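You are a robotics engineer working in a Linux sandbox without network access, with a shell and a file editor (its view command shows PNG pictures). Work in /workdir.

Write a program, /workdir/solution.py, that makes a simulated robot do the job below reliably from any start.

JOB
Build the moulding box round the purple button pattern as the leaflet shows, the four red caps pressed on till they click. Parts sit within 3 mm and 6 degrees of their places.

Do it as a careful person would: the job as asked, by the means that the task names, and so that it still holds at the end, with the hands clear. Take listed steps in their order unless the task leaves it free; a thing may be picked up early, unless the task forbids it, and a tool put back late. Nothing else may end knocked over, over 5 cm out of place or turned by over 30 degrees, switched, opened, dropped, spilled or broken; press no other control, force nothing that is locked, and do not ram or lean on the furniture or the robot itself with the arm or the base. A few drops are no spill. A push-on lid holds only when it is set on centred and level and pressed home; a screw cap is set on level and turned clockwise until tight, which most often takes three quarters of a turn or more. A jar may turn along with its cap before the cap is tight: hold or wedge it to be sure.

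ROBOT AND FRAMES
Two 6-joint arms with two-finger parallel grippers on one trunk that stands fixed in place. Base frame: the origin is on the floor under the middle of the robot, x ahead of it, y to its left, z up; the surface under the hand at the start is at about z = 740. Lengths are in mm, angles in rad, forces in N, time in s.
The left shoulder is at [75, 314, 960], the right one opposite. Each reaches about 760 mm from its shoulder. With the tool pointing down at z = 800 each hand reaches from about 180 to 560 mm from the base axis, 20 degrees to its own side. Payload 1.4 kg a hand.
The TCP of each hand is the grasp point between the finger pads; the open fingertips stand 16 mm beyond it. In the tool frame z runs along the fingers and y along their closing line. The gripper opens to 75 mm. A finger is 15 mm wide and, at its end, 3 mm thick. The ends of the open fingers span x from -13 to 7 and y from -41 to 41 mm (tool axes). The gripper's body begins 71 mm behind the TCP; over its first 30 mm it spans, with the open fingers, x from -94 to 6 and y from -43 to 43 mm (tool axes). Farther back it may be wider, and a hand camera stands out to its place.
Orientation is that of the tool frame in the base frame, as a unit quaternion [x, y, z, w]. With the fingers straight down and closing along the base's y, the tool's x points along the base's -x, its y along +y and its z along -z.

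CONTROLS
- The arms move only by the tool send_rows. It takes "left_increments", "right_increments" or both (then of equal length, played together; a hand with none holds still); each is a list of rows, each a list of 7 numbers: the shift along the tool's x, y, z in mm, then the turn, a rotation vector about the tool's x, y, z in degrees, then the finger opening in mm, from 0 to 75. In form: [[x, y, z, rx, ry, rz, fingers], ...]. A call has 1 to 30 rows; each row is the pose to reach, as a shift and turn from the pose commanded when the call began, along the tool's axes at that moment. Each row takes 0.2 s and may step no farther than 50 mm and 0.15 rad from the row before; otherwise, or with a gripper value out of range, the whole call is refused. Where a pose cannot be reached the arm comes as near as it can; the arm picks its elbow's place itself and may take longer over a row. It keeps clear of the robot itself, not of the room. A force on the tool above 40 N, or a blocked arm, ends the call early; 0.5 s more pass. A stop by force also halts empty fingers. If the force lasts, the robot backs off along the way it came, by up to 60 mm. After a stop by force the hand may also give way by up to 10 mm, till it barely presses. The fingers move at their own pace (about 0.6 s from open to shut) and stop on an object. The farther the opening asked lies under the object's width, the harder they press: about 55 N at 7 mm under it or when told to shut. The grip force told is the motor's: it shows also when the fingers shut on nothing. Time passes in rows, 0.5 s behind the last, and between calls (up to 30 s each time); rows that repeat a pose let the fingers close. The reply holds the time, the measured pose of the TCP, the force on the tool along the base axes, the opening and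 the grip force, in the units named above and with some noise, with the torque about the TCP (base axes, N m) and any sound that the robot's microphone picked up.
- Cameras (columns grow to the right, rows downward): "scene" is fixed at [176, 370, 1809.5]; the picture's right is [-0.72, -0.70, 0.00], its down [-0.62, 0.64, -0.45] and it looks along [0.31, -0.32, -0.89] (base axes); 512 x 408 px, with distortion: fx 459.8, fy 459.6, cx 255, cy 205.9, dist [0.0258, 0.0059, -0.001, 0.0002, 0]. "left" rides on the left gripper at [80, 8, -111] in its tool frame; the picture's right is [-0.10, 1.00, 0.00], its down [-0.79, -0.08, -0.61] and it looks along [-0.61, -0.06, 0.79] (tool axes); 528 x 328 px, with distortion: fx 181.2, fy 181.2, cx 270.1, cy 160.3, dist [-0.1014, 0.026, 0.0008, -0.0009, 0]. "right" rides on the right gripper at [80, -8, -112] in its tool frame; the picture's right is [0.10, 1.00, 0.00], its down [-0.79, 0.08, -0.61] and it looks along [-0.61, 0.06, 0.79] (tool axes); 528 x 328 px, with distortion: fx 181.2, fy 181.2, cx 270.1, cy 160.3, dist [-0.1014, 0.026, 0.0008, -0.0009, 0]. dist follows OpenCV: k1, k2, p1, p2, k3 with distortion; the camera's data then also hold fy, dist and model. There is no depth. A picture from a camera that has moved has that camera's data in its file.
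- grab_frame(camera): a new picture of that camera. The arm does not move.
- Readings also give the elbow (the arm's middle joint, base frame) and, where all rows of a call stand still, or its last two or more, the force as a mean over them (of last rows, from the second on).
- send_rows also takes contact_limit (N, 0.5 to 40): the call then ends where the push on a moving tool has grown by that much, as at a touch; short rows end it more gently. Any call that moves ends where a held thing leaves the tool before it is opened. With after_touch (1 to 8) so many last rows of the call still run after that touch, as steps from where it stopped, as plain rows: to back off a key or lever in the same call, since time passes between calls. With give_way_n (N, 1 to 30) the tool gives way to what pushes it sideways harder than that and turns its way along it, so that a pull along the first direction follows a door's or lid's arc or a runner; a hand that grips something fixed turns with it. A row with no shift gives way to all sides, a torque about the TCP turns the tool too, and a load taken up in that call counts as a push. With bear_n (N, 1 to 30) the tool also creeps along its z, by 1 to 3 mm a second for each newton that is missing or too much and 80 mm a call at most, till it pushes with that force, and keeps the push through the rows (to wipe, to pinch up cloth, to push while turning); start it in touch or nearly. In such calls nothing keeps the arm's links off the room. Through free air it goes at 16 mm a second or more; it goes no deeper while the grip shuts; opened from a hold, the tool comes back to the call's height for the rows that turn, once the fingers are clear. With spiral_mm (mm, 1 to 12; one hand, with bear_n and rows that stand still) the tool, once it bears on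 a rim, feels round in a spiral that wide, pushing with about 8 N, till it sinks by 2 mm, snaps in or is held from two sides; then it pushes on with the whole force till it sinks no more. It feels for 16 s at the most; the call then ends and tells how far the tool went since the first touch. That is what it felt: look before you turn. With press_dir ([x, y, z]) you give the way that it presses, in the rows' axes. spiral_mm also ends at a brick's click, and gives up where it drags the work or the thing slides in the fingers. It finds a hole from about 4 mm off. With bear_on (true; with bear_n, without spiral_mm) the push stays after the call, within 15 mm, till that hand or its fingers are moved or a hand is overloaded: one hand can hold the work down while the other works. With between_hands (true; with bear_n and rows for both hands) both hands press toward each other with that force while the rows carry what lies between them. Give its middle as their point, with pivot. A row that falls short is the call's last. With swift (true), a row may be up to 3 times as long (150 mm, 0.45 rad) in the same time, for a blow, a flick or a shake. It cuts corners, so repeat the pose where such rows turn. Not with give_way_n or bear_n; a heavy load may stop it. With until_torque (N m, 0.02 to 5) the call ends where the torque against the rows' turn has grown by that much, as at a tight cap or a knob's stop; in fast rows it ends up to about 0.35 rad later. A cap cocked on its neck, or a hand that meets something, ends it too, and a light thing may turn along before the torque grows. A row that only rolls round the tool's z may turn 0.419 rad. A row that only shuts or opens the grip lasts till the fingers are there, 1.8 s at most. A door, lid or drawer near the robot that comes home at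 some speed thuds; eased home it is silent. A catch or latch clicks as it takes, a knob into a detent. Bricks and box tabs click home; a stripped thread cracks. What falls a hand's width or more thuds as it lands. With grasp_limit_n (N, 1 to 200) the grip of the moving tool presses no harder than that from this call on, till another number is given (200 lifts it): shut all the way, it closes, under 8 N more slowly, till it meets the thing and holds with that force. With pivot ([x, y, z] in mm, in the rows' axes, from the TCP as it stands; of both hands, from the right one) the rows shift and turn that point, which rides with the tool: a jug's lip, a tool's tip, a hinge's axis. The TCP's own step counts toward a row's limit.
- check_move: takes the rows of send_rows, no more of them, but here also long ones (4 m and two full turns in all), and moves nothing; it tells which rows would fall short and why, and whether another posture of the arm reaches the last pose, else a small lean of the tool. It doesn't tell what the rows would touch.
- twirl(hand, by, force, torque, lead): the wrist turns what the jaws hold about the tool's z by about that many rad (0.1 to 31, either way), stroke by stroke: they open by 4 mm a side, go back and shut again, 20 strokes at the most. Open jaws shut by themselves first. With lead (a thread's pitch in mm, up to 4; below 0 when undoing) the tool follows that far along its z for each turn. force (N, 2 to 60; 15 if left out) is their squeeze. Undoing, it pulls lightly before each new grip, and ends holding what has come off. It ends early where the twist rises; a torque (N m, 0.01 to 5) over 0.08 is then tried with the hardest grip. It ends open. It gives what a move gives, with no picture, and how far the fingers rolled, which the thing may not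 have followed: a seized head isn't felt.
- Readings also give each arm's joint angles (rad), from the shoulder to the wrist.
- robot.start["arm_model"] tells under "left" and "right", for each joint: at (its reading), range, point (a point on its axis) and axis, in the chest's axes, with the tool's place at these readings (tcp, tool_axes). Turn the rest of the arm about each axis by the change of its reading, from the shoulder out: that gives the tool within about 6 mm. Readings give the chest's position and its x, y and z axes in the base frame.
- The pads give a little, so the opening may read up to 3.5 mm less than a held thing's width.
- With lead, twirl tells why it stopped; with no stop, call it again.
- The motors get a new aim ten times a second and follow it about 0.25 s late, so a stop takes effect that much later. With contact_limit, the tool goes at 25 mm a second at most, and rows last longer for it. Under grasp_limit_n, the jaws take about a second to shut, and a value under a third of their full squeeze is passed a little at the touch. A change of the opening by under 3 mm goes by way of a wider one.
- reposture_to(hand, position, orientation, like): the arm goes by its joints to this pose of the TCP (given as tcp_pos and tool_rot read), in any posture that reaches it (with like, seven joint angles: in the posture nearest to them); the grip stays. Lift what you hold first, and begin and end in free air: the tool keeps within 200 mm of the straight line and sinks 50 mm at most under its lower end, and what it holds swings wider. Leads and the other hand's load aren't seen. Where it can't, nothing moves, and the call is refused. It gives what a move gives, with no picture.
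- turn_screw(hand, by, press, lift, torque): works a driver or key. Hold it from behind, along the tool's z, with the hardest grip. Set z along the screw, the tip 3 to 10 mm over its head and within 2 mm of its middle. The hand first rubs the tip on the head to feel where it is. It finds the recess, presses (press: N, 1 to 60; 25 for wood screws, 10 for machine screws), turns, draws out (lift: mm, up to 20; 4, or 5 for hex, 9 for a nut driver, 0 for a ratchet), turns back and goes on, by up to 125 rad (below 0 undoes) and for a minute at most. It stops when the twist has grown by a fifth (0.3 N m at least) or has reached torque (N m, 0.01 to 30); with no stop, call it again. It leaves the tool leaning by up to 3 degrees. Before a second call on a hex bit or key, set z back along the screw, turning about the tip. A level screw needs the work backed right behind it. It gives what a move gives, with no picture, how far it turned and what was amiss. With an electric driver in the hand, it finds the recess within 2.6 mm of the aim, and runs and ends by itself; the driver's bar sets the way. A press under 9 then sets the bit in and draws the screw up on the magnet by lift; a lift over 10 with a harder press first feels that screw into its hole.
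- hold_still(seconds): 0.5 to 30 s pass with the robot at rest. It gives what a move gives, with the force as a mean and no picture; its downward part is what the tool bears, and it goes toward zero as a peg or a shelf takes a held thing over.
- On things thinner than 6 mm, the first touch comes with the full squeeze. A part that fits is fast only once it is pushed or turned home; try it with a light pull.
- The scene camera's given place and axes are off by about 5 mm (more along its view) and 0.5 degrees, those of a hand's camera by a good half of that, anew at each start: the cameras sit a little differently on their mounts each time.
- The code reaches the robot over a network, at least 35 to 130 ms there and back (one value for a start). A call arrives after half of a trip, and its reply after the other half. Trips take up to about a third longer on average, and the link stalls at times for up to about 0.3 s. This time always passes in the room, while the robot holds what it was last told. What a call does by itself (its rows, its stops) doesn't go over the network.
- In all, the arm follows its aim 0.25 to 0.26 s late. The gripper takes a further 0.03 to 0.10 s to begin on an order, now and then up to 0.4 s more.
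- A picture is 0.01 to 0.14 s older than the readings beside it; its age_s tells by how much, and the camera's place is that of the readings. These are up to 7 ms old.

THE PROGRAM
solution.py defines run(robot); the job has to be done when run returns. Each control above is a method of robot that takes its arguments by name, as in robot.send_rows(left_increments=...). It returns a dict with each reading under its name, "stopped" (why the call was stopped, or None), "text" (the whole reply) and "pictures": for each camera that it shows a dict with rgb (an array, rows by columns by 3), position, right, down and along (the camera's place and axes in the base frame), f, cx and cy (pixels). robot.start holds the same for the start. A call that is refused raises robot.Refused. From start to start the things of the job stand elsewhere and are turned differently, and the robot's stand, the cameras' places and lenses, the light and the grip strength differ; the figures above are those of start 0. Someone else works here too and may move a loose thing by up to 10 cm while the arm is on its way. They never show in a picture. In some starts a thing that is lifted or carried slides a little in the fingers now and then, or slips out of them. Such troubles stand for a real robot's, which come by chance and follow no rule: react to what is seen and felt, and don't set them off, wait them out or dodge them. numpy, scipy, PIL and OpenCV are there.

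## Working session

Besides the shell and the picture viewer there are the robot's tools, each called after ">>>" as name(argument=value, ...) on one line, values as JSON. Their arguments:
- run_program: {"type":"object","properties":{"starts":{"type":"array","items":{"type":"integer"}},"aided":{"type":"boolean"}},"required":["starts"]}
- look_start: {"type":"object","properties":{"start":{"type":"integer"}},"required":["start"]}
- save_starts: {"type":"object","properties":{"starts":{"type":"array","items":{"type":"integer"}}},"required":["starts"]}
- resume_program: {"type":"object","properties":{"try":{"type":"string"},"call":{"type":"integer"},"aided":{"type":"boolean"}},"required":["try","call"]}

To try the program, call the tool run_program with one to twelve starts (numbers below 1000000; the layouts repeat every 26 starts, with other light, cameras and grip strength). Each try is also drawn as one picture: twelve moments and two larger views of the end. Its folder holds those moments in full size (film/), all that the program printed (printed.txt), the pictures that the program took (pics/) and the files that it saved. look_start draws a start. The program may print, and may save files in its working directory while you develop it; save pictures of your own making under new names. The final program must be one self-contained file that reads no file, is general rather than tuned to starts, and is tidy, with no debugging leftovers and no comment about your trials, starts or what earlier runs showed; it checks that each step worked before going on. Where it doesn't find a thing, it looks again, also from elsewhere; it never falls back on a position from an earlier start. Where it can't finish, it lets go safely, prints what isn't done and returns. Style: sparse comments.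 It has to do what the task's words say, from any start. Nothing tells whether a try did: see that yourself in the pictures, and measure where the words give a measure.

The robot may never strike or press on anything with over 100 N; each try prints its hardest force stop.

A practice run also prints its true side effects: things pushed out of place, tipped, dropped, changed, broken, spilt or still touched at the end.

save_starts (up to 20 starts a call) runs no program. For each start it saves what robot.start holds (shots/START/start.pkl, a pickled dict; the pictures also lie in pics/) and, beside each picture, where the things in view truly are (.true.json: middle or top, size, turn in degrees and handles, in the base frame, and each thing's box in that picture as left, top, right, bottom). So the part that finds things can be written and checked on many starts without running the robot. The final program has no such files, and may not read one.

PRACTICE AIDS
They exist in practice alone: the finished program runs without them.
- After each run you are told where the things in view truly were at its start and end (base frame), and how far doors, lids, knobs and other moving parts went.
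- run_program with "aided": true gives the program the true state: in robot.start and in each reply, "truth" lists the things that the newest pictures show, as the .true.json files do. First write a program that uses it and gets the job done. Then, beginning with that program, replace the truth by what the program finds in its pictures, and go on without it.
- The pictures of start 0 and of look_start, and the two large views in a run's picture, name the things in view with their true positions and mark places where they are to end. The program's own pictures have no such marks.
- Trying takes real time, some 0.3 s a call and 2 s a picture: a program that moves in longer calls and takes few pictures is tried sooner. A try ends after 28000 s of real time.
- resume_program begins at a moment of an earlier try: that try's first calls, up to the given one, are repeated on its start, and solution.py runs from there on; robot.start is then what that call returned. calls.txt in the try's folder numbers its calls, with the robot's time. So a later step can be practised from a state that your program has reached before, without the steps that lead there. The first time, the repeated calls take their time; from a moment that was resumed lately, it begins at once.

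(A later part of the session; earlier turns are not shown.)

```bash
cd /workdir; cat src/5_bench*
```

```text
# ---------------------------------------------------------------- the bench

class Part:
    """A part's pose, the pictures that have shown it there, and whether that is enough to grasp it by."""

    def __init__(self, kind, pose=None):
        self.kind, self.seat, self.relief = kind, None, 0.0
        self.put(pose)

    def put(self, pose):
        self.pose, self.sightings, self.sure = pose, [], False

    @property
    def middle(self):
        return apply(self.pose, self.kind.middle)

    def body(self, marked=False):
        return Body(self.kind.shape, self.pose, marked)


def varied(kind, pose, nudges):
    """The pose nudged about the part's middle in several ways."""
    motions = np.tile(np.eye(4), (len(nudges), 1, 1))
    middle = apply(pose, kind.middle)
    motions[:, :3, :3] = Rotation.from_rotvec(nudges[:, 3:]).as_matrix()
    motions[:, :3, 3] = middle + nudges[:, :3] - motions[:, :3, :3] @ middle
    return motions @ pose


def dropped(kind, poses, ground):
    poses = poses.copy()
    poses[..., 2, 3] += ground.lift(placed(poses, kind.points))
    return poses


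def settled(kind, pose, ground):
    """The pose in which the part comes to rest if it may tip but not slide."""
    a = np.arange(16) * math.pi / 8
    tips = np.vstack([np.zeros(6), np.c_[np.zeros((16, 3)), np.cos(a), np.sin(a), 0 * a]])
    for degrees in (5, 2, 0.7):
        for _ in range(9):
            options = dropped(kind, varied(kind, pose, tips * math.radians(degrees)), ground)
            best = np.argmin(options[:, 2, :3] @ kind.middle + options[:, 2, 3] + 0.01 * tips.any(1))
            pose = options[best]
            if best == 0:
                break
    up = pose[:3, np.abs(pose[2, :3]).argmax()]
    if angle(up, Z * up[2]) < 1.3:
        pose = dropped(kind, varied(kind, pose, np.r_[0, 0, 0, rotvec(swing(up, Z * up[2]))][None])[0], ground)
    return pose


def racked(kind, pose):
    """The pose squared up in the rack that the part stands in; None if it stands in none."""
    for (x, _), spin in itertools.product(RAILS, kind.spins) if kind.name in RACKS else ():
        rack = frame((x, np.clip(pose[1, 3], RACK_Y - 95, RACK_Y + 95), 0), turn(Z, 90)) @ spin
        if norm(gap(pose, rack)[:3]) < 5 and norm(gap(pose, rack)[3:]) < 0.2:
            return rack
    return None


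def find_base(picture):
    """A rough frame of the base in the robot's, from the colours of the plate, the racked walls and the board."""
    light, board = picture.features[..., 0], picture.coloured("board")
    blue = np.clip((np.median(picture.warm) - picture.warm - 0.25) * 3, 0, 1)
    white = np.clip((light - cv2.GaussianBlur(light, (0, 0), 25)) * 4, -1, 1)
    around = [(x, y, 0) for x in range(-180, 120, 30) for y in range(-350, 351, 50) if abs(x) > 100 or abs(y) > 110]
    clues = [(blue, 3.0, [(x, RACK_Y + y, 38) for x, _ in RAILS for y in range(-40, 41, 16)]),
             (white, 1.0, [(x, y, PLATE) for x in range(-75, 76, 25) for y in range(-90, 91, 30)]),
             (-white, 0.7, [(x, y, 55) for x, y in POSTS]), (board, 1.0, around)]
    places = np.array(list(itertools.product(range(360, 760, 10), range(-300, 301, 10), [BENCH_LEVEL])))
    images = [cv2.GaussianBlur(image, (0, 0), 2) for image, _, _ in clues]
    options = []
    for degrees in range(-24, 25, 6):
        score = np.full(len(places), -abs(degrees) / 200)
        for image, (_, weight, points) in zip(images, clues):
            uv = picture.pixels(places[:, None] + np.array(points) @ turn(Z, degrees).T)
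            score += weight * (sample(image, uv) * picture.inside(uv)).mean(1)
        options.append((score.max(), degrees, score.argmax()))
    _, degrees, best = max(options)
    return frame(places[best], turn(Z, degrees))


class Bench:
    """What is known of the things on the bench."""

    def __init__(self):
        counts = {"pattern": 1, "cone": 2, "cap": 4, "bridge": 1, "pin": 1}
        self.parts = [Part(KINDS[name]) for name, count in counts.items() for _ in range(count)]
        self.parts += [Part(KINDS[name], frame((x, RACK_Y, 0), turn(Z, 90))) for name in RACKS for x in RACKS[name]]
        self.fixture = Ground([Body(BOARD), Body(BASE)])

    def standing(self, *skip):
        return [part for part in self.parts if part.pose is not None and part not in skip]

    def bodies(self, *skip):
        return [Body(BOARD), Body(BASE)] + [part.body() for part in self.standing(*skip)]

    def ground(self, *skip):
        return Ground([part.body() for part in self.standing(*skip)], self.fixture)

    def register(self, picture, spread, base_only=False):
        """Fit the picture's camera to the board and the base."""
        bodies = self.bodies()
        bodies[0].marked, bodies[1].marked = not base_only, True
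        doubt = 180 * math.sqrt(spread[3:, 3:].trace() + spread[:3, :3].trace() / max(picture.pose[2, 3], 150) ** 2)
        doubt *= picture.focal[0] / 180
        searches = (WIDE, NARROW) if doubt > 6 else (NARROW,) if doubt > 2.5 else ()
        return Fit([(picture, bodies, picture.robot)], picture.pose[:3, 3], spread, (4, 3, 2)[not searches:], searches)

    def white_balance(self, picture, before):
        """Gains that give the board its known colour, if enough of it shows."""
        uv = picture.grid(16).reshape(-1, 2)
        _, body, stuff, _ = cast(picture.pose[:3, 3], picture.rays(uv), self.bodies() + picture.robot)
        seen = sample(picture.raw, uv)[(body >= 0) & (stuff == STUFF.index("board"))]
        seen = seen[(seen.max(1) < 250) & (seen.min(1) > 25)]
        if len(seen) < 25:
            return before
        gains = np.array(COLOURS["board"]) / np.median(seen / seen.sum(1, keepdims=True), axis=0)
        return gains / gains.mean()

    def patches(self, part, place, pictures):
        others = self.bodies(part)
        return [Patch(p, part.kind, place, others) for p in pictures if p.inside(p.pixels(place), -10)]

    def shows(self, picture, part):
        """Shares of the part's silhouette in which the picture has its colour, and has not."""
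        return sum((patch.tally(part.pose) for patch in self.patches(part, part.middle, [picture])), np.zeros(2))

    def blobs(self, picture, kind):
        """Pixels in the middle of spots of a part's colour that nothing known accounts for."""
        bodies = self.bodies() + picture.robot
        mask = np.uint8(picture.coloured(kind.colour))
        if kind.colour == "grey":
            stuff, light = picture.stuff(bodies), picture.features[..., 0]
            dark = np.uint8(light < cv2.medianBlur(np.uint8(light * 36), 51) / 36 - 0.12)
            board, table = (cv2.erode(np.uint8(stuff == STUFF.index(s)), np.ones((7, 7))) for s in ("board", "table"))
            mask = cv2.morphologyEx(mask & (board | table & dark), cv2.MORPH_OPEN, np.ones((3, 3)))
        _, labels, stats, _ = cv2.connectedComponentsWithStats(mask)
        for label in 1 + np.argsort(-stats[1:, 4])[:40]:
            uv = RNG.permutation(np.argwhere(labels == label))[:50, ::-1].astype(float)
            eye, rays = picture.pose[:3, 3], picture.rays(uv)
            depth, body, stuff, _ = cast(eye, rays, bodies)
            new = (body >= 0) & ~np.isin(stuff, [STUFF.index(s) for s in (kind.colour, "paper", "finger")])
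            if new.mean() > 0.3:
                behind = np.median(eye + rays[new] * depth[new, None], axis=0)
                area = stats[label, 4] * new.mean() / np.linalg.norm(picture.slopes(behind), 2) ** 2
                if area > 0.2 * kind.radius ** 2 and behind[0] < 300 and abs(behind[1]) < 600:
                    yield uv[new].mean(0), min(max(behind[2], 0), PLATE)

    def guesses(self, part, picture, uv, level, pictures):
        """The resting poses near a spot that match the silhouettes in all pictures, best first."""
        kind, ground = part.kind, self.ground(part)
        options = []
        for rest in kind.rests:
            height = -((kind.points - kind.middle) @ rest[2]).min()
            place = picture.on_level(uv, level + height)
            patches = self.patches(part, place, pictures)
            if not patches:
                continue
            spins = [0] if kind.round and abs(rest[2, 2]) > 0.9 else range(0, 360 if kind.round else 180, 15)
            poses = np.array([frame(place, turn(Z, a) @ rest) @ frame(-kind.middle) for a in spins])
            for rounds in range(7):
                poses = dropped(kind, poses, ground)
                poses = poses[np.argsort(-sum(patch.scores(poses) for patch in patches))[:3]]
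                if rounds in (2, 4):
                    poses = np.array([settled(kind, pose, ground) for pose in poses])
                sigma = np.array([1, 1, 0, 0, 0, 0.7 / kind.radius]) * kind.radius / 3 * 0.6 ** rounds
                poses = np.vstack([varied(kind, pose, np.vstack([np.zeros(6), RNG.normal(size=(14, 6)) * sigma]))
                                   for pose in poses])
            pose = settled(kind, poses[0], ground)
            tallies = np.array([patch.tally(pose) for patch in patches])
            matches = tallies[:, 0].max() > 0.2 and tallies[:, 0].sum() > 2.5 * tallies[:, 1].sum()
            score = sum(patch.scores(pose[None])[0] for patch in patches)
            options.append((matches * max(score, 0) * (1.15 if rest[2, 2] > 0.9 else 1), len(options), pose))
        best = max(options, default=[0])[0]
        poses = [pose for score, k, pose in sorted(options, reverse=True) if best > 0 and (score > 0.7 * best or k == 0)]
        lying = [pose for pose in poses if kind.round and abs(pose[2, 2]) < 0.5][:1]
        return poses + [settled(kind, varied(kind, pose, math.pi * np.eye(6)[5:])[0], ground) for pose in lying]

    def discover(self, pictures):
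        """Look in these pictures for the parts whose places aren't known."""
        found = {}
        for picture, kind in itertools.product(pictures, KINDS.values()):
            missing = [part for part in self.parts if part.kind is kind and part.pose is None]
            for uv, level in self.blobs(picture, kind) if missing else ():
                poses = self.guesses(missing[0], picture, uv, level, pictures)
                if poses:
                    part = missing.pop(0)
                    part.put(poses[0])
                    part.relief, found[part] = 0.0, poses
                    note('found', kind.name, part.middle, angle(poses[0][:3, 2], Z))  #dbg
                    if not missing:
                        break
        for part, poses in found.items():
            self.identify(part, poses, pictures)

    def sighting(self, part, picture):
        """A picture with all else that stands in it."""
        return picture, self.bodies(part) + picture.robot

    def measure(self, part, sightings, spread, searches=()):
        """Fit the part's edges; its pose is taken over if they agree."""
        fit = Fit([(picture, [part.body(True)], others) for picture, others in sightings], part.middle, spread,
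                  (4, 3, 2), searches)
        if fit.quality > 0.5:
            part.pose = fit.motion @ part.pose
        return fit

    def measure_resting(self, part, sightings, doubt, searches=()):
        """Fit a loose part in a pose in which it can rest."""
        rack = racked(part.kind, part.pose)
        if rack is not None:
            part.pose = rack
            return self.measure(part, sightings, spread_of((0.8, 1.5 * doubt, 0.3), (0.3, 1, 0.6)), searches)
        fit = self.measure(part, sightings, spread_of((doubt, doubt, 0.6), (2, 2, 2 * doubt)), searches)
        rest = settled(part.kind, part.pose, self.ground(part))
        if fit.quality > 0.5 and angle(rest[:3, 2], part.pose[:3, 2]) < 5 and abs(rest[2, 3] - part.pose[2, 3]) < 3:
            part.pose, level = rest, np.abs(rest[2, :3]).max() > 0.9999
            fit = self.measure(part, sightings, spread_of((2, 2, 0.15 if level else 0.6), (0.3, 0.3, 3) if level else 2))
        return fit

    def identify(self, part, poses, pictures):
        """Of some guesses at a part's pose, take the one whose edges show best in the pictures."""
        part.put(poses[0])
        sightings = [self.sighting(part, p) for p in pictures if p.fitted and p.inside(p.pixels(part.middle), -10)]
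        sightings = sorted(sightings, key=lambda s: len(Edges(s[0], [part.body(True)] + s[1]).uv))[-3:]
        options = []
        stages = [(3, (), True), (6, (WIDE, NARROW), True), (3, (NARROW, NARROW), False), (9, (WIDE, NARROW), True)]
        for doubt, searches, resting in stages[:2 * len(sightings)]:
            for rank, pose in enumerate(poses):
                part.pose = pose
                if resting:
                    fit, odd = self.measure_resting(part, sightings, doubt, searches), 0.0
                else:
                    fit = self.measure(part, sightings, spread_of(doubt, 15), searches)
                    odd = 0.07 + 0.04 * abs(self.ground(part).lift(apply(part.pose, part.kind.points)))
                showing = [s for s, share in zip(sightings, fit.shares) if share > 0.55]
                merit = fit.closeness * bool(showing) - 0.01 * (rank + doubt) - 0.08 * (part.pose[2, 2] < 0.7) - odd
                options.append((merit, len(options), part.pose, showing))
                note('  identify', part.kind.name, doubt, merit, np.array(fit.shares), part.middle, angle(part.pose[:3, 2], Z))  #dbg
            if max(options)[0] > 0.62:
                break
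        part.put(poses[0])
        if options and max(options)[0] > 0.35:
            merit, _, part.pose, part.sightings = max(options)
            part.sure = len(part.sightings) > 1 and merit > 0.55 and part.pose[2, 2] > 0.7

    def read_relief(self, part, picture):
        """Turn the pattern end for end if its relief says so."""
        if part.kind.name == "pattern" and part.pose[2, 2] > 0.8:
            part.relief += relief_evidence(picture, part.pose)
            note('relief', part.relief)  #dbg
            if part.relief < 0:
                part.pose, part.relief = part.pose @ frame(R=turn(Z, 180)), -part.relief

    def locate(self, part, picture, doubt=5.0):
        """Measure a part anew, with the earlier pictures unless it has shifted since. False if it isn't there."""
        before, sighting, options = part.pose, self.sighting(part, picture), []
        for earlier, searches in [(part.sightings[-2:], ())] + [([], (WIDE, NARROW)[doubt < 3:])] * 3:
            part.pose = before
            share = self.measure_resting(part, earlier + [sighting], doubt, searches).shares[-1]
            options.append((share + 0.15 * (not searches), len(options), part.pose, earlier + [sighting]))
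            note('locate', part.kind.name, len(earlier), share, deg(gap(part.pose, before)), part.middle, angle(part.pose[:3, 2], Z))  #dbg
            if max(options)[0] > 0.85:
                break
        if max(options)[0] > 0.68:
            part.pose, part.sightings = max(options)[2:]
            self.read_relief(part, picture)
            return True
        part.pose = before
        pro, con = self.shows(picture, part)
        note('  colour', pro, con)  #dbg
        return bool(part.sightings) and con < max(0.15, pro / 3)

    def gone(self, part, pictures):
        pro, con = np.mean([self.shows(picture, part) for picture in pictures], axis=0)
        return con > 0.4 and con > 2 * pro

    def review(self, picture):
        """Check the loose parts against a new picture, and look in it for those that have been moved."""
        for part in self.standing():
            if part.seat is None and self.gone(part, [picture]):
                note('gone', part.kind.name, part.middle)  #dbg
                part.put(None)
        self.discover([picture])

    def reconsider(self, part, pictures):
        """Take a part's pose afresh from close pictures of the place where it was."""
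        place, level = part.middle, apply(part.pose, part.kind.points)[:, 2].min()
        poses = self.guesses(part, pictures[0], pictures[0].pixels(place), level, pictures)
        if not self.gone(part, pictures):
            poses.append(part.pose)
        if poses:
            self.identify(part, poses, pictures)
        else:
            part.put(None)
        self.discover(pictures)
```

```bash
cd /workdir; cat src/6_arm*
```

```text
# ---------------------------------------------------------------- the arms

FLEX = np.array([0, 1.1, 1.1, 7, 7, 7]) / 1000
GIVE = 1 / np.array([80, 80, 80, 10, 10, 10]) + FLEX
LINK = Shape([box((-50, 50), (-55, 55), (-45, 300), "finger", marked=False)])
WRIST = Shape([box((-110, 10), (-50, 50), (-290, -170), "finger", marked=False)] + HAND_CAMERA)


class Calibration:
    """Kalman filter for where an arm's camera truly is at given joint readings."""

    def __init__(self, kin, stand, lens):
        self.kin, self.stand, self.lens = kin, stand, lens
        self.offset, self.sag, self.local = np.zeros(6), FLEX.copy(), np.zeros(6)
        self.play = np.array([-3, -2, -0.5, -1, -2, -1]) / 1000
        self.drift = spread_of(0.5, 0.1).diagonal()
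        joints = np.r_[[10, 15, 20, 45, 25, 40], FLEX * 300, [0.8] * 6] / 1000
        self.spread = np.diag(np.r_[spread_of(10, 0.8).diagonal(), spread_of(3, 0.3).diagonal(), joints ** 2, self.drift])
        self.seen_at = np.zeros(6)

    @property
    def usual(self):
        """The joints' errors under a usual load."""
        return self.offset + self.sag * [0, 7.5, 4.2, 0.4, 0, 0]

    def memory(self, q):
        return math.exp(-norm(q - self.seen_at) ** 2 / 0.3 ** 2)

    def angles(self, q, way):
        return q + self.offset + self.sag * self.kin.loads(q) + self.play * way

    def camera(self, q, way):
        return nudged(self.stand @ self.kin.pose(self.angles(q, way)) @ self.lens, self.local * self.memory(q))

    def expect(self, q, way):
        """The camera's pose with its covariance, as the prior for a new picture."""
        keep = self.memory(q)
        self.local, self.seen_at = self.local * keep, q
        self.spread[-6:] *= keep
        self.spread[:, -6:] *= keep
        self.spread[-6:, -6:] += np.diag(self.drift) * (1.04 - keep ** 2)
        self.spread[:6, :6] += spread_of((0.08, 0.08, 0), (0, 0, 0.005))
        pose = self.camera(q, way)
        T, points, axes = self.kin.chain(self.angles(q, way))
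        T, points, axes = self.stand @ T, apply(self.stand, points), axes @ self.stand[:3, :3].T
        J = np.vstack([np.cross(axes, pose[:3, 3] - points).T, axes.T])
        rigid = [np.block([[np.eye(3), skew(at - pose[:3, 3])], [np.zeros((3, 3)), np.eye(3)]])
                 for at in (points[0], T[:3, 3])]
        self.design = np.hstack([rigid[0], rigid[1] @ twice(T[:3, :3]), J, J * self.kin.loads(q), J * way, np.eye(6)])
        return pose, self.design @ self.spread @ self.design.T

    def update(self, nudge, spread):
        prior = self.design @ self.spread @ self.design.T
        gain = np.linalg.solve(prior, self.design @ self.spread).T
        self.spread -= gain @ (prior - spread) @ gain.T
        stand, lens, offset, sag, play, local = (gain @ nudge).reshape(6, 6)
        self.stand = pivoted(apply(self.stand, self.kin.base), stand) @ self.stand
        self.lens = pivoted(np.zeros(3), lens) @ self.lens
        self.offset, self.sag = self.offset + offset, self.sag + sag
        self.play, self.local = self.play + play, self.local + local


class Trouble(Exception):
    pass


class Dropped(Exception):
    pass


class Arm:
    """One arm, moved joint by joint with its friction allowed for. Poses are true ones, in the base's frame."""

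    def __init__(self, robot, side):
        self.robot, self.side, self.reply = robot, side, robot.start
        self.kin = Kinematics(robot.start["arm_model"][side], robot.start["chest position"])
        self.q = self.kin.joints_of(robot.start, side)
        self.command, self.synced, self.way = self.q.copy(), False, np.zeros(6)
        self.lags = np.array([[-7, -9, -19, -21, -17, -15], [7, 14, 13, 21, 17, 15]]) / 1000
        self.kicks = np.array([[-3, -5, -1, -15, -10, -6], [3, 5, 1, 15, 10, 6]]) / 1000
        self.width, self.snapped, self.barred = 75.0, False, []
        self.read_mount = inverse(self.kin.pose(self.q)) @ Picture(robot.start["pictures"][side]).read
        self.mount, self.mount_spread = self.read_mount.copy(), spread_of(3, 0.3)
        self.calibration = Calibration(self.kin, np.eye(4), self.read_mount.copy())
        self.balance = np.ones(3)
        self.held, self.in_hand, self.anchor, self.held_width = None, None, None, 0.0

    @property
    def opening(self):
        return self.reply[self.side + "_width"]

    def tool(self, q=None):
        return self.calibration.camera(self.q if q is None else q, self.way) @ inverse(self.mount)

    def rough_joints(self, poses, least_bend=0.0):
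        c = self.calibration
        return self.kin.solve(inverse(c.stand) @ poses @ self.mount @ inverse(c.lens), least_bend) - c.usual

    def joints(self, pose):
        """The readings at which the tool has this pose, or comes nearest to it."""
        q, c = self.rough_joints(pose, 0.2), self.calibration
        for _ in range(2):
            error = gap(self.tool(q), c.stand @ self.kin.pose(q + c.usual) @ c.lens @ inverse(self.mount))
            q = self.rough_joints(nudged(pose, -error), 0.2)
        return np.clip(q, self.kin.low + 0.05, self.kin.high - 0.05)

    def bodies(self, links=False):
        """The hand as its own camera sees it, or the whole arm."""
        tool = self.tool()
        bodies = [Body(hand_shape(round(2 * self.opening)), tool)]
        if self.held:
            bodies.append(Body(self.held.kind.shape, tool @ self.in_hand))
        if links:
            joints = apply(self.calibration.stand, self.kin.chain(self.q)[1])
            bodies += [Body(LINK, frame(a, swing(Z, b - a))) for a, b in zip(joints[1:3], joints[2:4])]
            bodies.append(Body(WRIST, tool))
        return bodies

    def points(self, width=None):
        points = hand_points(round(max(self.opening, self.width) if width is None else width))[0]
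        return np.vstack([points, apply(self.in_hand, self.held.kind.points)]) if self.held else points

    def lag(self, way, q=None):
        """How far the command must lead joints that go up (1) or down (-1), or hold still (0)."""
        load = self.kin.loads(self.q if q is None else q)[1]
        band = self.lags + np.outer([-0.0033, 0.0018], np.eye(6)[1]) * load
        return band.mean(0) + way * (band[1] - band[0]) / 2

    def take(self, reply):
        before, self.reply, self.q = self.q, reply, self.kin.joints_of(reply, self.side)
        self.way = np.clip(self.way + (self.q - before) / 0.003, -1, 1)
        self.listen(reply)

    def listen(self, reply):
        self.snapped |= any(line.startswith("heard") and "snap" in line for line in reply["text"].splitlines())
        return reply

    def repose(self, q):
        """Go to a posture by its absolute pose, which also makes the commanded pose known."""
        T = self.kin.pose(q)
        try:
            self.take(self.robot.reposture_to(hand=self.side, position=T[:3, 3].tolist(), like=np.insert(q, 2, 0).tolist(),
                                              orientation=Rotation.from_matrix(T[:3, :3]).as_quat().tolist()))
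        except self.robot.Refused:
            return
        self.command, self.synced = (self.q.copy(), False) if self.reply["stopped"] else (q, True)

    def send(self, commands, width=None, gently=False):
        """Play joint commands as rows. False if the robot cut them short."""
        self.width = self.width if width is None else float(np.clip(width, 0, 75))
        rows, done = [], True
        for a, b in zip([self.command, *commands], commands):
            step = gap(self.kin.pose(b), self.kin.pose(a))
            count = max(math.ceil(max(norm(step[:3]) / 44, norm(step[3:]) / 0.13)), 1)
            rows += list(np.linspace(a, b, count + 1)[1:])
        while rows and done:
            start, batch, rows = inverse(self.kin.pose(self.command)), rows[:30], rows[30:]
            steps = [start @ self.kin.pose(q) for q in batch]
            increments = [[*T[:3, 3].tolist(), *np.degrees(rotvec(T[:3, :3])).tolist(), self.width] for T in steps]
            self.take(self.robot.send_rows(**{self.side + "_increments": increments}, **({"give_way_n": 30} if gently else {})))
            done = not self.reply["stopped"] and "out of reach" not in self.reply["text"]
            self.command, self.synced = (batch[-1], self.synced) if done else (self.q.copy(), False)
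        if not done:
            self.repose(self.q + self.lag(0))
        if self.held and self.opening < 2:
            raise Dropped
        return done

    def follow(self, path, width=None, gently=False, rest=False):
        """Move along joint angles, each command leading by the friction of the way that its joint goes."""
        at, way, run, commands = self.q.copy(), np.zeros(6), np.zeros(6), []
        for q in path:
            step = q - at
            moving = (np.abs(step) > 0.003) | (step * way > 0)
            run = np.where(step * way > 0, run, 0) + np.abs(step) * moving
            at, way = np.where(moving, q, at), np.where(moving, np.sign(step), way)
            commands.append(at + self.lag(way, at))
        done = self.send(commands + commands[-1:] + [at + self.lag(0, at)] * rest, width, gently)
        self.way = np.where(way != 0, way, self.way)
        if done and not rest:
            self.learn(way * (run > 0.015), 0.25)
        return done

    def rest(self, width=None):
        """Take the drive out of the joints, so that nothing springs when the fingers open or shut."""
        self.send([self.q + self.lag(0)], gently=True)
        if width is not None:
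            self.send([self.command], width)

    def kick(self, change):
        """Move joints by a few milliradians with short pulses past their friction."""
        q, wanted = self.q, np.abs(change) > 0.0008
        row, gain = (change > 0).astype(int), np.array([0.9, 0.8, 0.8, 0.55, 0.45, 0.5])
        pulse = np.where(wanted, q + self.lag(np.sign(change)) + self.kicks[row, range(6)] + change / gain, q + self.lag(0))
        lead = [np.r_[pulse[:3], (q + self.lag(0))[3:]]] * int(wanted[:3].any())
        self.send(lead + [pulse, q + change + self.lag(0)], gently=True)
        short = np.clip((change - (self.q - q)) / gain, -0.006, 0.006)
        self.kicks[row, range(6)] += 0.25 * short * (wanted & (np.abs(change) < 0.012))
        note('kick', change * 1000, (self.q - q) * 1000)  #dbg

    def slopes(self, point):
        """How a point on the tool shifts, and the tool turns, with each joint."""
        stand = self.calibration.stand
        _, points, axes = self.kin.chain(self.calibration.angles(self.q, self.way))
        axes = axes @ stand[:3, :3].T
        return np.vstack([np.cross(axes, apply(self.tool(), point) - apply(stand, points)).T, axes.T])

    def errors(self, goal, point, tolerance, above=None):
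        """How far the tool is from a pose in shares of the tolerance, and how each joint changes that.

        With above, the tool is to wait that much higher, where the shoulder alone can bring it to the pose.
        """
        J, error = self.slopes(point), gap(goal @ frame(point), self.tool() @ frame(point))
        scale = np.diag(1 / tolerance)
        if above is not None:
            arc = J[:, 1] / J[2, 1]
            error, scale = error + arc * above, scale @ (np.eye(6) - np.outer(arc - np.eye(6)[2], np.eye(6)[2]))
        return scale @ error, scale @ J

    def settle(self, goal, point, tolerance, above=None, tries=8):
        """Bring the tool within the tolerance of a pose, with the wrist alone where that will do.

        Returns what is left of the error, in shares of the tolerance.
        """
        history = []
        while True:
            error, J = self.errors(goal, point, tolerance, above)
            note('settle', error * tolerance * [1, 1, 1, 57, 57, 57])  #dbg
            history.append(np.abs(error).max())
            blocked = len(history) > 3 and min(history[-3:]) > max(0.85 * history[-4], 5)
            if history[-1] < 1 or len(history) > tries or blocked:
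                return history[-1]
            for joints in ([3, 4, 5], [2, 3, 4, 5], [1, 3, 4, 5], [0, 3, 4, 5], [1, 2, 3, 4, 5], range(6)):
                change, some = np.zeros(6), J[:, joints]
                change[joints] = np.linalg.solve(some.T @ some + np.eye(len(joints)) / 0.06 ** 2, some.T @ error)
                if np.abs(error - J @ change).max() < 0.7:
                    break
            if np.abs(change).max() > 0.022:
                self.follow([self.q + change * share for share in (0.6, 1)], gently=True, rest=True)
            else:
                self.kick(change)

    def plunge(self, point, depth):
        """Let a point on the tool down by the shoulder alone, so that the other joints keep their aim."""
        step = np.eye(6)[1] * -depth / self.slopes(point)[2, 1]
        self.follow([self.q + step * share for share in (0.3, 0.55, 0.8, 1)], gently=True)

    def wiggle(self, point, drive):
        """Bear down by the shoulder while the wrist shakes off its friction, so that a chamfer can guide the part."""
        base = self.q + self.lag(np.eye(6)[1]) + np.eye(6)[1] * -drive / self.slopes(point)[2, 1]
        swing = np.array([0, 0, 0, 44, 35, 27]) / 1000
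        signs = [(1, 1, 1), (-1, 1, -1), (-1, -1, 1), (1, -1, -1), (1, 1, -1), (1, -1, 1), (-1, -1, -1), (-1, 1, 1), (0, 0, 0)]
        self.send([base + swing * np.r_[0, 0, 0, s] for s in signs], gently=True)

    def lower(self, goal, beyond=0.0, pace=4.0):
        """Go straight down to a pose, and aim some millimetres beyond it."""
        heights = np.arange(-beyond, self.tool()[2, 3] - goal[2, 3] - pace / 2, pace)[::-1]
        return self.follow([self.joints(shifted(goal, h * Z)) for h in heights if h > -beyond] +
                           [self.joints(shifted(goal, -beyond * Z))], gently=True)

    def press(self, point, forces):
        """Push down at a point on the tool with these forces in turn."""
        q, give = self.q, GIVE * (self.slopes(point)[2] / -1000)
        push = [q + self.lag(np.sign(give) * np.minimum(np.abs(give) * force / 0.02, 1)) + give * force for force in forces]
        self.send(push + push[-1:])
        note('press', forces[-1], (self.q - q) * 1000, self.reply[self.side + '_contact_force'])  #dbg

    def learn(self, way, gain):
        excess = np.clip(self.command - self.q - self.lag(way), -0.012, 0.012)
        self.lags[(way > 0).astype(int), range(6)] += gain * excess * (way != 0)

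    def column(self, pose, rise):
        """Joint angles from a pose straight up, in growing steps."""
        count = math.ceil(math.sqrt(rise / 1.6))
        return [self.joints(shifted(pose, rise * (k / count) ** 1.6 * Z)) for k in range(1, count + 1)]

    def travel(self, goal, ground, width=None):
        """Go straight up, across at a height that clears everything, and straight down."""
        ends, points = (self.tool(), goal), self.points()
        if width is not None:
            points = np.vstack([points, self.points(width)])
        floors = [apply(T, points)[:, 2].min() for T in ends]
        sweep = np.linalg.norm(apply(ends[0], points) - apply(ends[1], points), axis=1).max()
        options = []
        for level in np.arange(max(min(floors), 90) if sweep > 90 else min(floors), max(*floors, 220) + 13, 12):
            rises = [max(level - floor, 0) for floor in floors]
            a, b = (self.joints(shifted(T, rise * Z)) for T, rise in zip(ends, rises))
            across = np.linspace(a, b, 2 + int(sweep / 20))
            room = ground.clearance(placed(np.array([self.tool(q) for q in across]), points)).min()
            options.append((-room + level / 100, rises, a, b))
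            if room >= min(4 + sweep / 4, 22):
                options = options[-1:]
                break
        _, rises, a, b = min(options, key=lambda option: option[0])
        count = math.ceil(max(sweep / 32, np.abs(b - a).max() / 0.08, 1))
        across = [a + (b - a) * (1 - math.cos(math.pi * k / count)) / 2 for k in range(1, count + 1)]
        down = self.column(goal, rises[1])[::-1][1:] + [self.joints(goal)]
        up = self.column(ends[0], rises[0])
        if not self.synced:
            if up:
                self.follow(up)
            self.repose(a + self.lag(0))
            up = []
        return self.follow(up + across + down, width)

    def shoot(self):
        picture = Picture(self.listen(self.robot.grab_frame(camera=self.side))["pictures"][self.side], self.balance)
        self.q = self.kin.refine(self.q, picture.read @ inverse(self.read_mount))
        return picture

    def fit_fingers(self, picture, bodies):
        """Refine where the camera sits on the hand from the fingers' outline."""
        tool = self.tool()
        R, doubtful = twice(tool[:3, :3]), self.mount_spread[0, 0] > 1
        fingers, picture.robot = Body(picture.robot[0].shape, tool, True), []
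        fit = Fit([(picture, [fingers], bodies)], tool[:3, 3], R @ self.mount_spread @ R.T, (4, 3, 2),
                  (NARROW,) * int(doubtful))
        if fit.quality > 0.6 and fit.count > 40:
            self.mount, self.mount_spread = inverse(fit.motion @ tool) @ picture.pose, R.T @ fit.spread @ R
        picture.robot = self.bodies()
```

```bash
cd /workdir; cat src/7_cell* src/8_plan*
```

```text
# ---------------------------------------------------------------- looking round

class Cell:
    """The robot at its bench."""

    SURVEY = {"left": [(-20, 40), (30, 245), (-150, 130), (-120, 310)],
              "right": [(-20, -40), (70, -290), (-150, -120), (-130, -330)]}

    def __init__(self, robot):
        self.robot, self.bench = robot, Bench()
        self.arms = [Arm(robot, side) for side in SIDES]
        self.scene_pose, self.scene_balance = None, np.ones(3)

    def other(self, arm):
        return self.arms[arm is self.arms[0]]

    def home(self, arm):
        """A posture beside the bench, out of the other arm's and the scene camera's way."""
        sign = 1 if arm.side == "left" else -1
        return arm.kin.solve(frame((215, sign * 520, 975), tool_down(sign * 35)))

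    def park(self, arm):
        if norm(arm.q - self.home(arm)) > 0.15:
            arm.travel(arm.tool(self.home(arm)), self.bench.ground())
        arm.synced = False  # a stop of the other arm would reset this one's command too

    def move(self, arm, pose, width=None):
        self.park(self.other(arm))
        return arm.travel(pose, self.bench.ground(), width)

    def overview(self):
        """A picture from the scene camera, fitted to the bench."""
        picture = Picture(self.robot.grab_frame(camera="scene")["pictures"]["scene"], self.scene_balance)
        if self.scene_pose is not None:
            picture.pose = self.scene_pose
            picture.robot = [body for arm in self.arms for body in arm.bodies(True)]
        return picture

    def orient(self):
        """Find the base in the scene camera's picture, else in the hands'."""
        for arm in self.arms:
            arm.follow(np.linspace(arm.q, self.home(arm), 10)[1:])
            arm.repose(self.home(arm))
        scene = self.overview()
        for picture in itertools.chain([scene], map(self.glance, self.arms)):
            picture.pose = inverse(find_base(picture)) @ picture.read
            swivel = np.r_[np.cross(Z, picture.pose[:3, 3]), Z] * 0.05
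            spread = spread_of((10, 10, 6), 0.5 if picture is scene else 4) + np.outer(swivel, swivel)
            fit = self.bench.register(picture, spread)
            if fit.quality > 0.45:
                picture.pose = inverse(fit.motion) @ picture.pose
                break
        else:
            raise Trouble("the base was not found")
        stand = picture.pose @ inverse(picture.read)
        for arm in self.arms:
            arm.calibration.stand = stand.copy()
        self.scene_pose = scene.pose = stand @ scene.read
        self.scene_balance = self.bench.white_balance(scene, self.scene_balance)

    def glance(self, arm):
        """A hand camera's picture of the bench from high up, before anything is known."""
        sign = 1 if arm.side == "left" else -1
        arm.follow(np.linspace(arm.q, arm.kin.solve(frame((400, sign * 190, 1030), tool_down(-sign * 15, 30))), 16)[1:])
        return arm.shoot()

    def look(self, arm, base_only=False, touching=False):
        """A picture from the hand, fitted to the bench. With the hand free it also improves the arm's calibration."""
        picture = arm.shoot()
        picture.pose, spread = arm.calibration.expect(arm.q, arm.way)
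        picture.robot = arm.bodies()
        fit = self.bench.register(picture, spread + touching * spread_of(1.2, 0.5), base_only)
        picture.fitted = fit.quality > 0.55 and fit.count > 30
        if not picture.fitted:
            note('  unfitted', fit.quality, fit.count)  #dbg
            fit = self.bench.register(picture, spread + spread_of(4, 1.5))
            picture.fitted = fit.quality > 0.65 and fit.count > 50
            arm.calibration.spread[-6:, -6:] += spread_of(4, 1.5) * (picture.fitted and not touching)
        if picture.fitted:
            correction = inverse(fit.motion)
            if not touching:
                arm.calibration.update(gap(correction @ picture.pose, picture.pose), fit.spread)
            picture.pose, picture.robot = correction @ picture.pose, [body.moved(correction) for body in picture.robot]
            arm.balance = self.bench.white_balance(picture, arm.balance)
            picture.rebalance(arm.balance)
        picture.tool = picture.pose @ inverse(arm.mount)
        note('look', arm.side, 'q', fit.quality, fit.count, deg(fit.nudge), 'sd', deg(np.sqrt(fit.spread.diagonal()))); keep(picture, arm, self.bench)  #dbg
        return picture

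    def vantage(self, arm, target, distance, part, unlike):
        """A pose from which the hand's camera sees the target past the fingers, and not as some earlier pictures did."""
        ground, shoulder = self.bench.ground(), apply(arm.calibration.stand, arm.kin.base)
        choices = np.array(list(itertools.product(range(-60, 61, 20), range(-10, 51, 10), (1, 1.25, 1.6))))
        sight = unit([-0.33, 0, 0.94])
        poses = np.array([frame(target, tool_down(heading(target - shoulder) + off, lean))
                          @ frame(-arm.mount[:3, 3] - sight * distance * far) for off, lean, far in choices])
        slack = arm.kin.slack(arm.rough_joints(poses))
        points = placed(poses, arm.points())
        room = ground.clearance(points).min(1)
        cost = np.abs(choices - [0, 10, 1]) @ [0.01, 0.02, 2] + np.maximum(0.3 - slack, 0) * 10 + (24 - room) / 4
        cost += 100 * ((slack < 0.12) | (room < 12) | (apply(inverse(arm.calibration.stand), points)[..., 0].min(1) < 120))
        eyes = (poses @ arm.mount)[:, :3, 3]
        line = target + (eyes - target)[:, None] * np.linspace(0.05, 0.6, 40)[:, None]
        cost += 5 * (self.bench.ground(part).clearance(line).min(1) < 2)
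        for picture in unlike:
            cost += 4 * np.maximum(unit(eyes - target) @ unit(picture.pose[:3, 3] - target) - 0.8, 0) / 0.2
        return poses[cost.argmin()] if cost.min() < 100 else None

    def view(self, arm, target, distance, part=None, width=None, unlike=()):
        """A fitted picture of a place, or None."""
        pose = self.vantage(arm, np.array(target, float), distance, part, unlike)
        if pose is None:
            return None
        self.move(arm, pose, width)
        picture = self.look(arm)
        return picture if picture.fitted else None

    def survey(self):
        """Calibrate both arms and find the loose parts."""
        pictures = []
        for arm in self.arms:
            for target, width in zip(self.SURVEY[arm.side], (75, 40, 8, 24)):
                picture = self.view(arm, (*target, 10), 300, width=width)
                if picture:
                    arm.fit_fingers(picture, self.bench.bodies())
                    pictures.append(picture)
        self.park(self.arms[1])
        walls = self.bench.standing()
        self.bench.discover(pictures + [self.overview()])
        for wall in walls:
            self.bench.identify(wall, [wall.pose], pictures)

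    def nearest_first(self, place):
        return sorted(self.arms, key=lambda arm: norm(apply(arm.calibration.stand, arm.kin.base) - place))

    def study(self, part):
        """Look closely at a part from two sides, to learn how it lies."""
        pictures, distance = [], 150 + part.kind.radius
        note('STUDY', part.kind.name, part.middle)  #dbg
        for arm, farther in itertools.product(self.nearest_first(part.middle), (0, 0, 70)):
            if len(pictures) < 2:
                pictures += filter(None, [self.view(arm, part.middle, distance + farther, part, 75, pictures)])
        if pictures:
            self.bench.reconsider(part, pictures)
        part.sure = part.pose is not None

    def views(self, place=None):
        """Pictures of a place, then of the whole bench from above and from ever nearer."""
        for arm in () if place is None else self.nearest_first(place):
            yield self.view(arm, np.r_[place[:2] + RNG.normal(size=2) * 8, 10], 200, width=75)
        for arm in self.arms:
            self.park(arm)
        yield self.overview()
        for distance, arm in itertools.product((280, 220, 180), self.arms):
            for target in self.SURVEY[arm.side]:
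                yield self.view(arm, np.r_[target + RNG.normal(size=2) * 40, 10], distance, width=75)

    def search(self, part, place=None):
        """Look for a missing part until it shows."""
        for picture in filter(None, self.views(place)):
            self.bench.discover([picture])
            if part.pose is not None:
                return


# ---------------------------------------------------------------- planning

BULK = np.array([(0, 0, 0), (-94, 0, -65), (95, 0, -100), (-41, -85, -166), (-41, 85, -166), (-125, 0, -166)], float)
CHEST = (885, 930), (183, 130)  # at two heights, how far ahead of the robot's middle the hand must stay


def rocked(tools, pivots, ways):
    """Each tool pose raised, turned across and about its closing line and twisted, in each way: ways x poses."""
    closing = tools[..., :3, 1]
    rises, rolls, pitches, twists = (np.reshape(column, (-1,) + (1,) * closing.ndim) for column in np.transpose(ways))
    vectors = np.radians(rolls * unit(np.cross(Z, closing)) + pitches * closing)
    R = Rotation.from_rotvec((twists * Z + 0 * closing).reshape(-1, 3), True) * Rotation.from_rotvec(vectors.reshape(-1, 3))
    R = R.as_matrix().reshape(vectors.shape + (3,))
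    motions = np.zeros(vectors.shape[:-1] + (4, 4))
    motions[..., :3, :3], motions[..., 3, 3] = R, 1
    motions[..., :3, 3] = pivots - (R @ pivots[..., None])[..., 0] + rises * Z
    return motions @ tools


def reach_cost(arm, tools, rise, leniency=0.0, fussy=0.3):
    """What speaks against these tool poses and those just above them; infinite out of reach."""
    cost = np.full(tools.shape[:-2], np.inf)
    usable = (tools[..., 2, 2] < -0.3) & (np.abs(tools[..., 2, 1]) < 0.45)
    low = tools[usable]
    high = low.copy()
    high[:, 2, 3] += np.broadcast_to(rise, usable.shape)[usable]
    q = arm.rough_joints(low)
    slack = np.minimum(arm.kin.slack(q), arm.kin.slack(arm.rough_joints(high)) + 0.02) + leniency
    cost[usable] = np.where(slack > 0.08, (np.maximum(0.22 - slack, 0) / 0.07) ** 2, np.inf) + 3 * (1 + low[:, 2, 2])
    cost[usable] += fussy * (np.maximum(1.15 - q[:, 2], 0) / 0.25) ** 2
    bulk = placed(inverse(arm.calibration.stand) @ low, BULK)
    ahead = (bulk[..., 0] - np.interp(bulk[..., 2], *CHEST)).min(1)
    cost[usable] += np.where(ahead > 0, np.maximum(15 - ahead, 0) / 6, np.inf)
    for pose, penalty in arm.barred:
        near = np.linalg.norm(placed(low, BULK) - apply(pose, BULK), axis=-1).max(1) < 45
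        cost[usable] += np.where(near, penalty, 0)
    return cost


def tightness(room):
    return np.where(room > 0, 2.5 * np.exp(-np.abs(room) / 1.5), np.inf)


def room_cost(arm, tools, opening, ground, leniency=0.0):
    points, needed = hand_points(round(opening))
    points = placed(tools, points)
    near_robot = (apply(inverse(arm.calibration.stand), points)[..., 0] < 130) & (points[..., 2] < 50)
    return tightness((np.where(near_robot, -9, ground.clearance(points)) - needed).min(-1) + leniency)


def sight_line(arm):
    return PINCH + (arm.mount[:3, 3] - PINCH) * np.linspace(0.15, 0.75, 12)[:, None]


def sight_cost(arm, tools, ground):
    """What speaks against poses at which something stands between the camera and the fingertips."""
    return 3 * np.clip(1 - ground.clearance(placed(tools, sight_line(arm))).min(-1) / 8, 0, 1.5)


def cheapest(arm, tools, cost, openings, ground, leniency=0.0):
    """Of several tool poses for each grasp (ways x grasps), the best one that has room, and its cost."""
    tools, cost = tools.reshape(-1, len(openings), 4, 4), cost.reshape(-1, len(openings))
    finite = np.isfinite(cost)
    tried = finite & (cost.argsort(0).argsort(0) < 2000 // max(finite.any(0).sum(), 1) + 3)
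    total = np.full(cost.shape, np.inf)
    for opening in np.unique(openings):
        some = tried & (openings == opening)
        total[some] = cost[some] + room_cost(arm, tools[some], opening, ground, leniency)
    total[tried] += sight_cost(arm, tools[tried], ground)
    return tools[total.argmin(0), np.arange(len(openings))], total.min(0)


def takings(arm, part, ground, twists=(0,)):
    """For each grasp, the tool pose that takes the part where it lies, and the cost.

    With a twist the jaws, wide open, stand across the part at that angle and turn it as they shut.
    """
    kind = part.kind
    grasps, widths, costs = kind.grasps
    tools = (part.pose @ kind.spins[:None if kind.round else 1])[:, None] @ grasps
    ways = np.array(list(itertools.product([0], [0] if kind.round else np.linspace(-1, 1, 9) * kind.rock, [0], twists)))
    tools = rocked(tools, tools[..., :3, :3] @ PINCH + tools[..., :3, 3], ways)
    aslant = 3 * (ways[:, 1] / kind.rock) ** 2 + np.abs(ways) @ [0, 1 / 8, 0, 1 / 15]
    cost = reach_cost(arm, tools, 25) + aslant[:, None, None] + 4 * tools[..., 2, 1] ** 2 + costs
    if any(twists):
        return cheapest(arm, tools, cost, 0 * widths + 75, Ground([part.body()], ground))
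    return cheapest(arm, tools, cost, widths + 7, ground)


def seatings(arm, kind, seat, grasps, widths, ground, leniency=0.0):
    """For each grasp, the tool pose at which the part is let go in its seat, and the cost."""
    ways, costs = kind.lets * [1.0, 1, 1, 0], kind.lets[:, 3, None, None]
    ways[:, 0] += np.abs(kind.points[:, 1]).max() * np.sin(np.radians(np.hypot(ways[:, 1], ways[:, 2])))
    tools = rocked((seat @ kind.spins)[:, None] @ grasps, seat[:3, 3], ways)
    cost = reach_cost(arm, tools, (kind.entry + 5 - kind.lets[:, 0])[:, None, None], leniency / 30, 1.0)
    return cheapest(arm, tools, 1.5 * cost + costs, widths + 4, ground, leniency)


def set_downs(kind, ground):
    """Poses in which a part can be left to wait, their costs, and for each the poses that it then counts as."""
    spots = np.array(list(itertools.product(range(-170, 101, 15), range(-340, 341, 15), [0])))
    around = np.array([turn(Z, a) @ X * r for a in range(0, 360, 12) for r in np.linspace(0, kind.radius + 12, 9)])
    near, far = (ground.height.ravel()[ground.cells(spots[:, None] + around * s)] for s in (1, 1 + 45 / kind.radius))
    taken = (np.abs(near) > 0.5).mean(1)
    free, crowding, chosen = taken == taken.min(), (far > 10).mean(1) + 20 * taken, []
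    for i in np.argsort(crowding + RNG.random(len(spots)) / 50):
        if free[i] and all(norm(spots[i] - spots[k]) > 55 for k in chosen):
            chosen.append(i)
    flat = Ground([Body(Shape([box((-99, 99), (-99, 99), (TABLE, 0), "board")]))])
    rests = [(np.eye(4), {"pin": 4, "short wall": 6, "notched wall": 6}.get(kind.name, 0))]
    if kind.round:
        lying = angle(settled(kind, frame(R=turn(Y, -90)) @ frame(-kind.middle), flat)[:3, 2], Z)
        tilts = [(-lying, 2)] + [(-14, 1.5), (14, 1.5)] * (kind.name != "pin")
        rests += [(dropped(kind, frame(R=turn(Y, tilt)), flat), cost) for tilt, cost in tilts]
    options = []
    for i in chosen[:20]:
        upright = len(options) + np.arange(24)
        for (pose, cost), yaw in itertools.product(rests, range(0, 360, 15)):
            alike = upright if kind.round and pose[2, 2] > 0.9 else np.full(24, len(options))
            options.append((frame(spots[i], turn(Z, yaw)) @ pose, cost + 6 * crowding[i], alike))
    for (x, half), y, yaw in itertools.product(RAILS, range(-90, 91, 15), (-90, 90)) if kind.name in RACKS else ():
        pose, overlap = frame((x, RACK_Y + y, 0), turn(Z, yaw)), half + kind.points[:, 0].max() - abs(y)
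        if overlap > 20 and ground.lift(apply(pose, kind.points * [1.1, 0, 1])) < 0.5:
            options.append((pose, abs(y) / 60, np.full(24, len(options))))
    return tuple(map(np.array, zip(*options)))


def clear_of(kind, pose, points):
    return (kind.shape.clearance(apply(inverse(pose), points), 9) > 7).all()


class Route:
    """The cheapest way to bring a part to its seat, with set-downs for a new grasp or the other arm if need be.

    With no seat, any set-down that keeps clear of the given points will do. With regrasp, a set-down comes first.
    """

    HOP = 6.0

    def __init__(self, arms, part, ground, seat=None, keep_clear=np.zeros((0, 3)), regrasp=False):
        self.arms, self.part, self.kind, self.ground = arms, part, part.kind, ground
        self.seat, self.keep_clear, self.regrasp = seat, keep_clear, regrasp
        grasps, widths, _ = self.kind.grasps
        self.direct = np.array([np.inf * widths if seat is None else seatings(arm, self.kind, seat, grasps, widths, ground)[1]
                                for arm in arms])

    def stops(self):
        """The set-down poses, the cost of going on from each, and the cost of going on with each arm and grasp."""
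        kind, (grasps, widths, grip_costs) = self.kind, self.kind.grasps
        poses, base, alike = set_downs(kind, self.ground)
        table = np.full((len(self.arms), len(poses), len(grasps)), np.inf)
        hands = [hand_points(round(width + 7)) for width in widths]
        for up in np.unique(poses[:, 2].round(3), axis=0):
            floor = tightness(np.array([(points @ (up @ g)[:3] + up @ g[:, 3] - needed).min()
                                        for g, (points, needed) in zip(grasps, hands)]))
            rows, columns = np.flatnonzero((poses[:, 2].round(3) == up).all(1)), np.flatnonzero(np.isfinite(floor))
            for k, arm in enumerate(self.arms):
                table[k][np.ix_(rows, columns)] = reach_cost(arm, poses[rows, None] @ grasps[columns], 25) + floor[columns]
        if self.seat is None:
            onward = np.where([clear_of(kind, pose, self.keep_clear) for pose in poses], base, np.inf)
            return poses, onward, (table + onward[:, None]).min(1)
        via = np.inf
        for _ in range(3):
            onward = (table + (np.minimum(self.direct, via) + grip_costs)[:, None]).min((0, 2))[alike].min(1) + base + self.HOP
            via = (table + onward[:, None]).min(1)
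        return poses, onward, via if self.regrasp else np.minimum(self.direct, via)

    def first_grasp(self, ground=None):
        """(cost, arm, tool pose, index of the grasp) with which to begin."""
        tools, costs = map(np.array, zip(*[takings(arm, self.part, ground or self.ground) for arm in self.arms]))
        if self.kind.name == "bridge" and (costs + self.direct).min() > 5:
            for k, arm in enumerate(self.arms):
                others, twisted = takings(arm, self.part, ground or self.ground, (-40, -20, 20, 40))
                tools[k][twisted < costs[k]], costs[k] = others[twisted < costs[k]], np.minimum(costs[k], twisted)
        total = costs + self.direct
        if self.regrasp or total.min() > costs.min() + self.HOP + 2:
            total = costs + self.stops[2]
        k, grasp = np.unravel_index(total.argmin(), total.shape)
        return total[k, grasp], self.arms[k], tools[k, grasp], grasp

    def release(self, arm, grasp, width):
        """(tool pose, whether that is the seat) for the part as it is held; None if there is no place for it."""
        best = (np.inf, None, False)
        if self.seat is not None and not self.regrasp:
            tools, costs = seatings(arm, self.kind, self.seat, grasp[None], np.array([width]), self.ground, 1.0)
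            best = (costs[0], tools[0], True)
        if best[0] > self.HOP + 4:
            poses, onward, _ = self.stops
            spins = heading(grasp[:3, 1]) + np.array([-90, 90]) if self.kind.round else [0]
            tools = np.concatenate([poses @ frame(R=turn(Z, -spin)) @ grasp for spin in spins])
            cost = reach_cost(arm, tools, 25, 0.03) + np.tile(onward, len(spins))
            some = np.argsort(cost)[:300]
            cost = cost[some] + room_cost(arm, tools[some], width + 7, self.ground, 1.0)
            if cost.min() < best[0] - 2:
                best = (cost.min(), tools[some[cost.argmin()]], False)
        return best[1:] if np.isfinite(best[0]) else None


def next_route(arms, bench, parts, seat):
    """The route to take next: that of a part astray on the base, of one for the seat, or of another that is in its way."""
    for part in bench.standing():
        if part.seat is None and (np.abs(part.middle[:2]) < (85, 100)).all():
            route = Route(arms, part, bench.ground(part), seat if part in parts else None, regrasp=True)
            if np.isfinite(route.first_grasp()[0]):
                return route
    options = []
    for part in parts:
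        route = Route(arms, part, bench.ground(part), seat)
        options.append((route.first_grasp()[0], len(options), route))
    for _, _, route in options[:] if min(options)[0] > 9 else ():
        part = route.part
        near = [p for p in bench.standing(part) if p.seat is None and norm(p.middle - part.middle) < 130 + p.kind.radius]
        near = sorted(near, key=lambda p: norm(p.middle - part.middle) - p.kind.radius)[:4]
        for group in [*itertools.combinations(near, 1), *itertools.combinations(near[:3], 2)]:
            if Route.HOP * len(group) + 2 > min(options)[0]:
                break
            cost, arm, tool, grasp = route.first_grasp(bench.ground(part, *group))
            cost += Route.HOP * len(group)
            if cost < min(options)[0]:
                hand = apply(tool, np.vstack([hand_points(round(part.kind.grasps[1][grasp] + 10))[0], sight_line(arm)]))
                if not any(clear_of(other.kind, other.pose, hand) for other in group):
                    asides = [Route(arms, other, bench.ground(other), None, hand) for other in group]
                    costs = [aside.first_grasp()[0] for aside in asides]
                    options.append((cost + sum(costs) / 2, len(options), asides[np.argmin(costs)]))
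    return min(options)[2] if np.isfinite(min(options)[0]) else None
```

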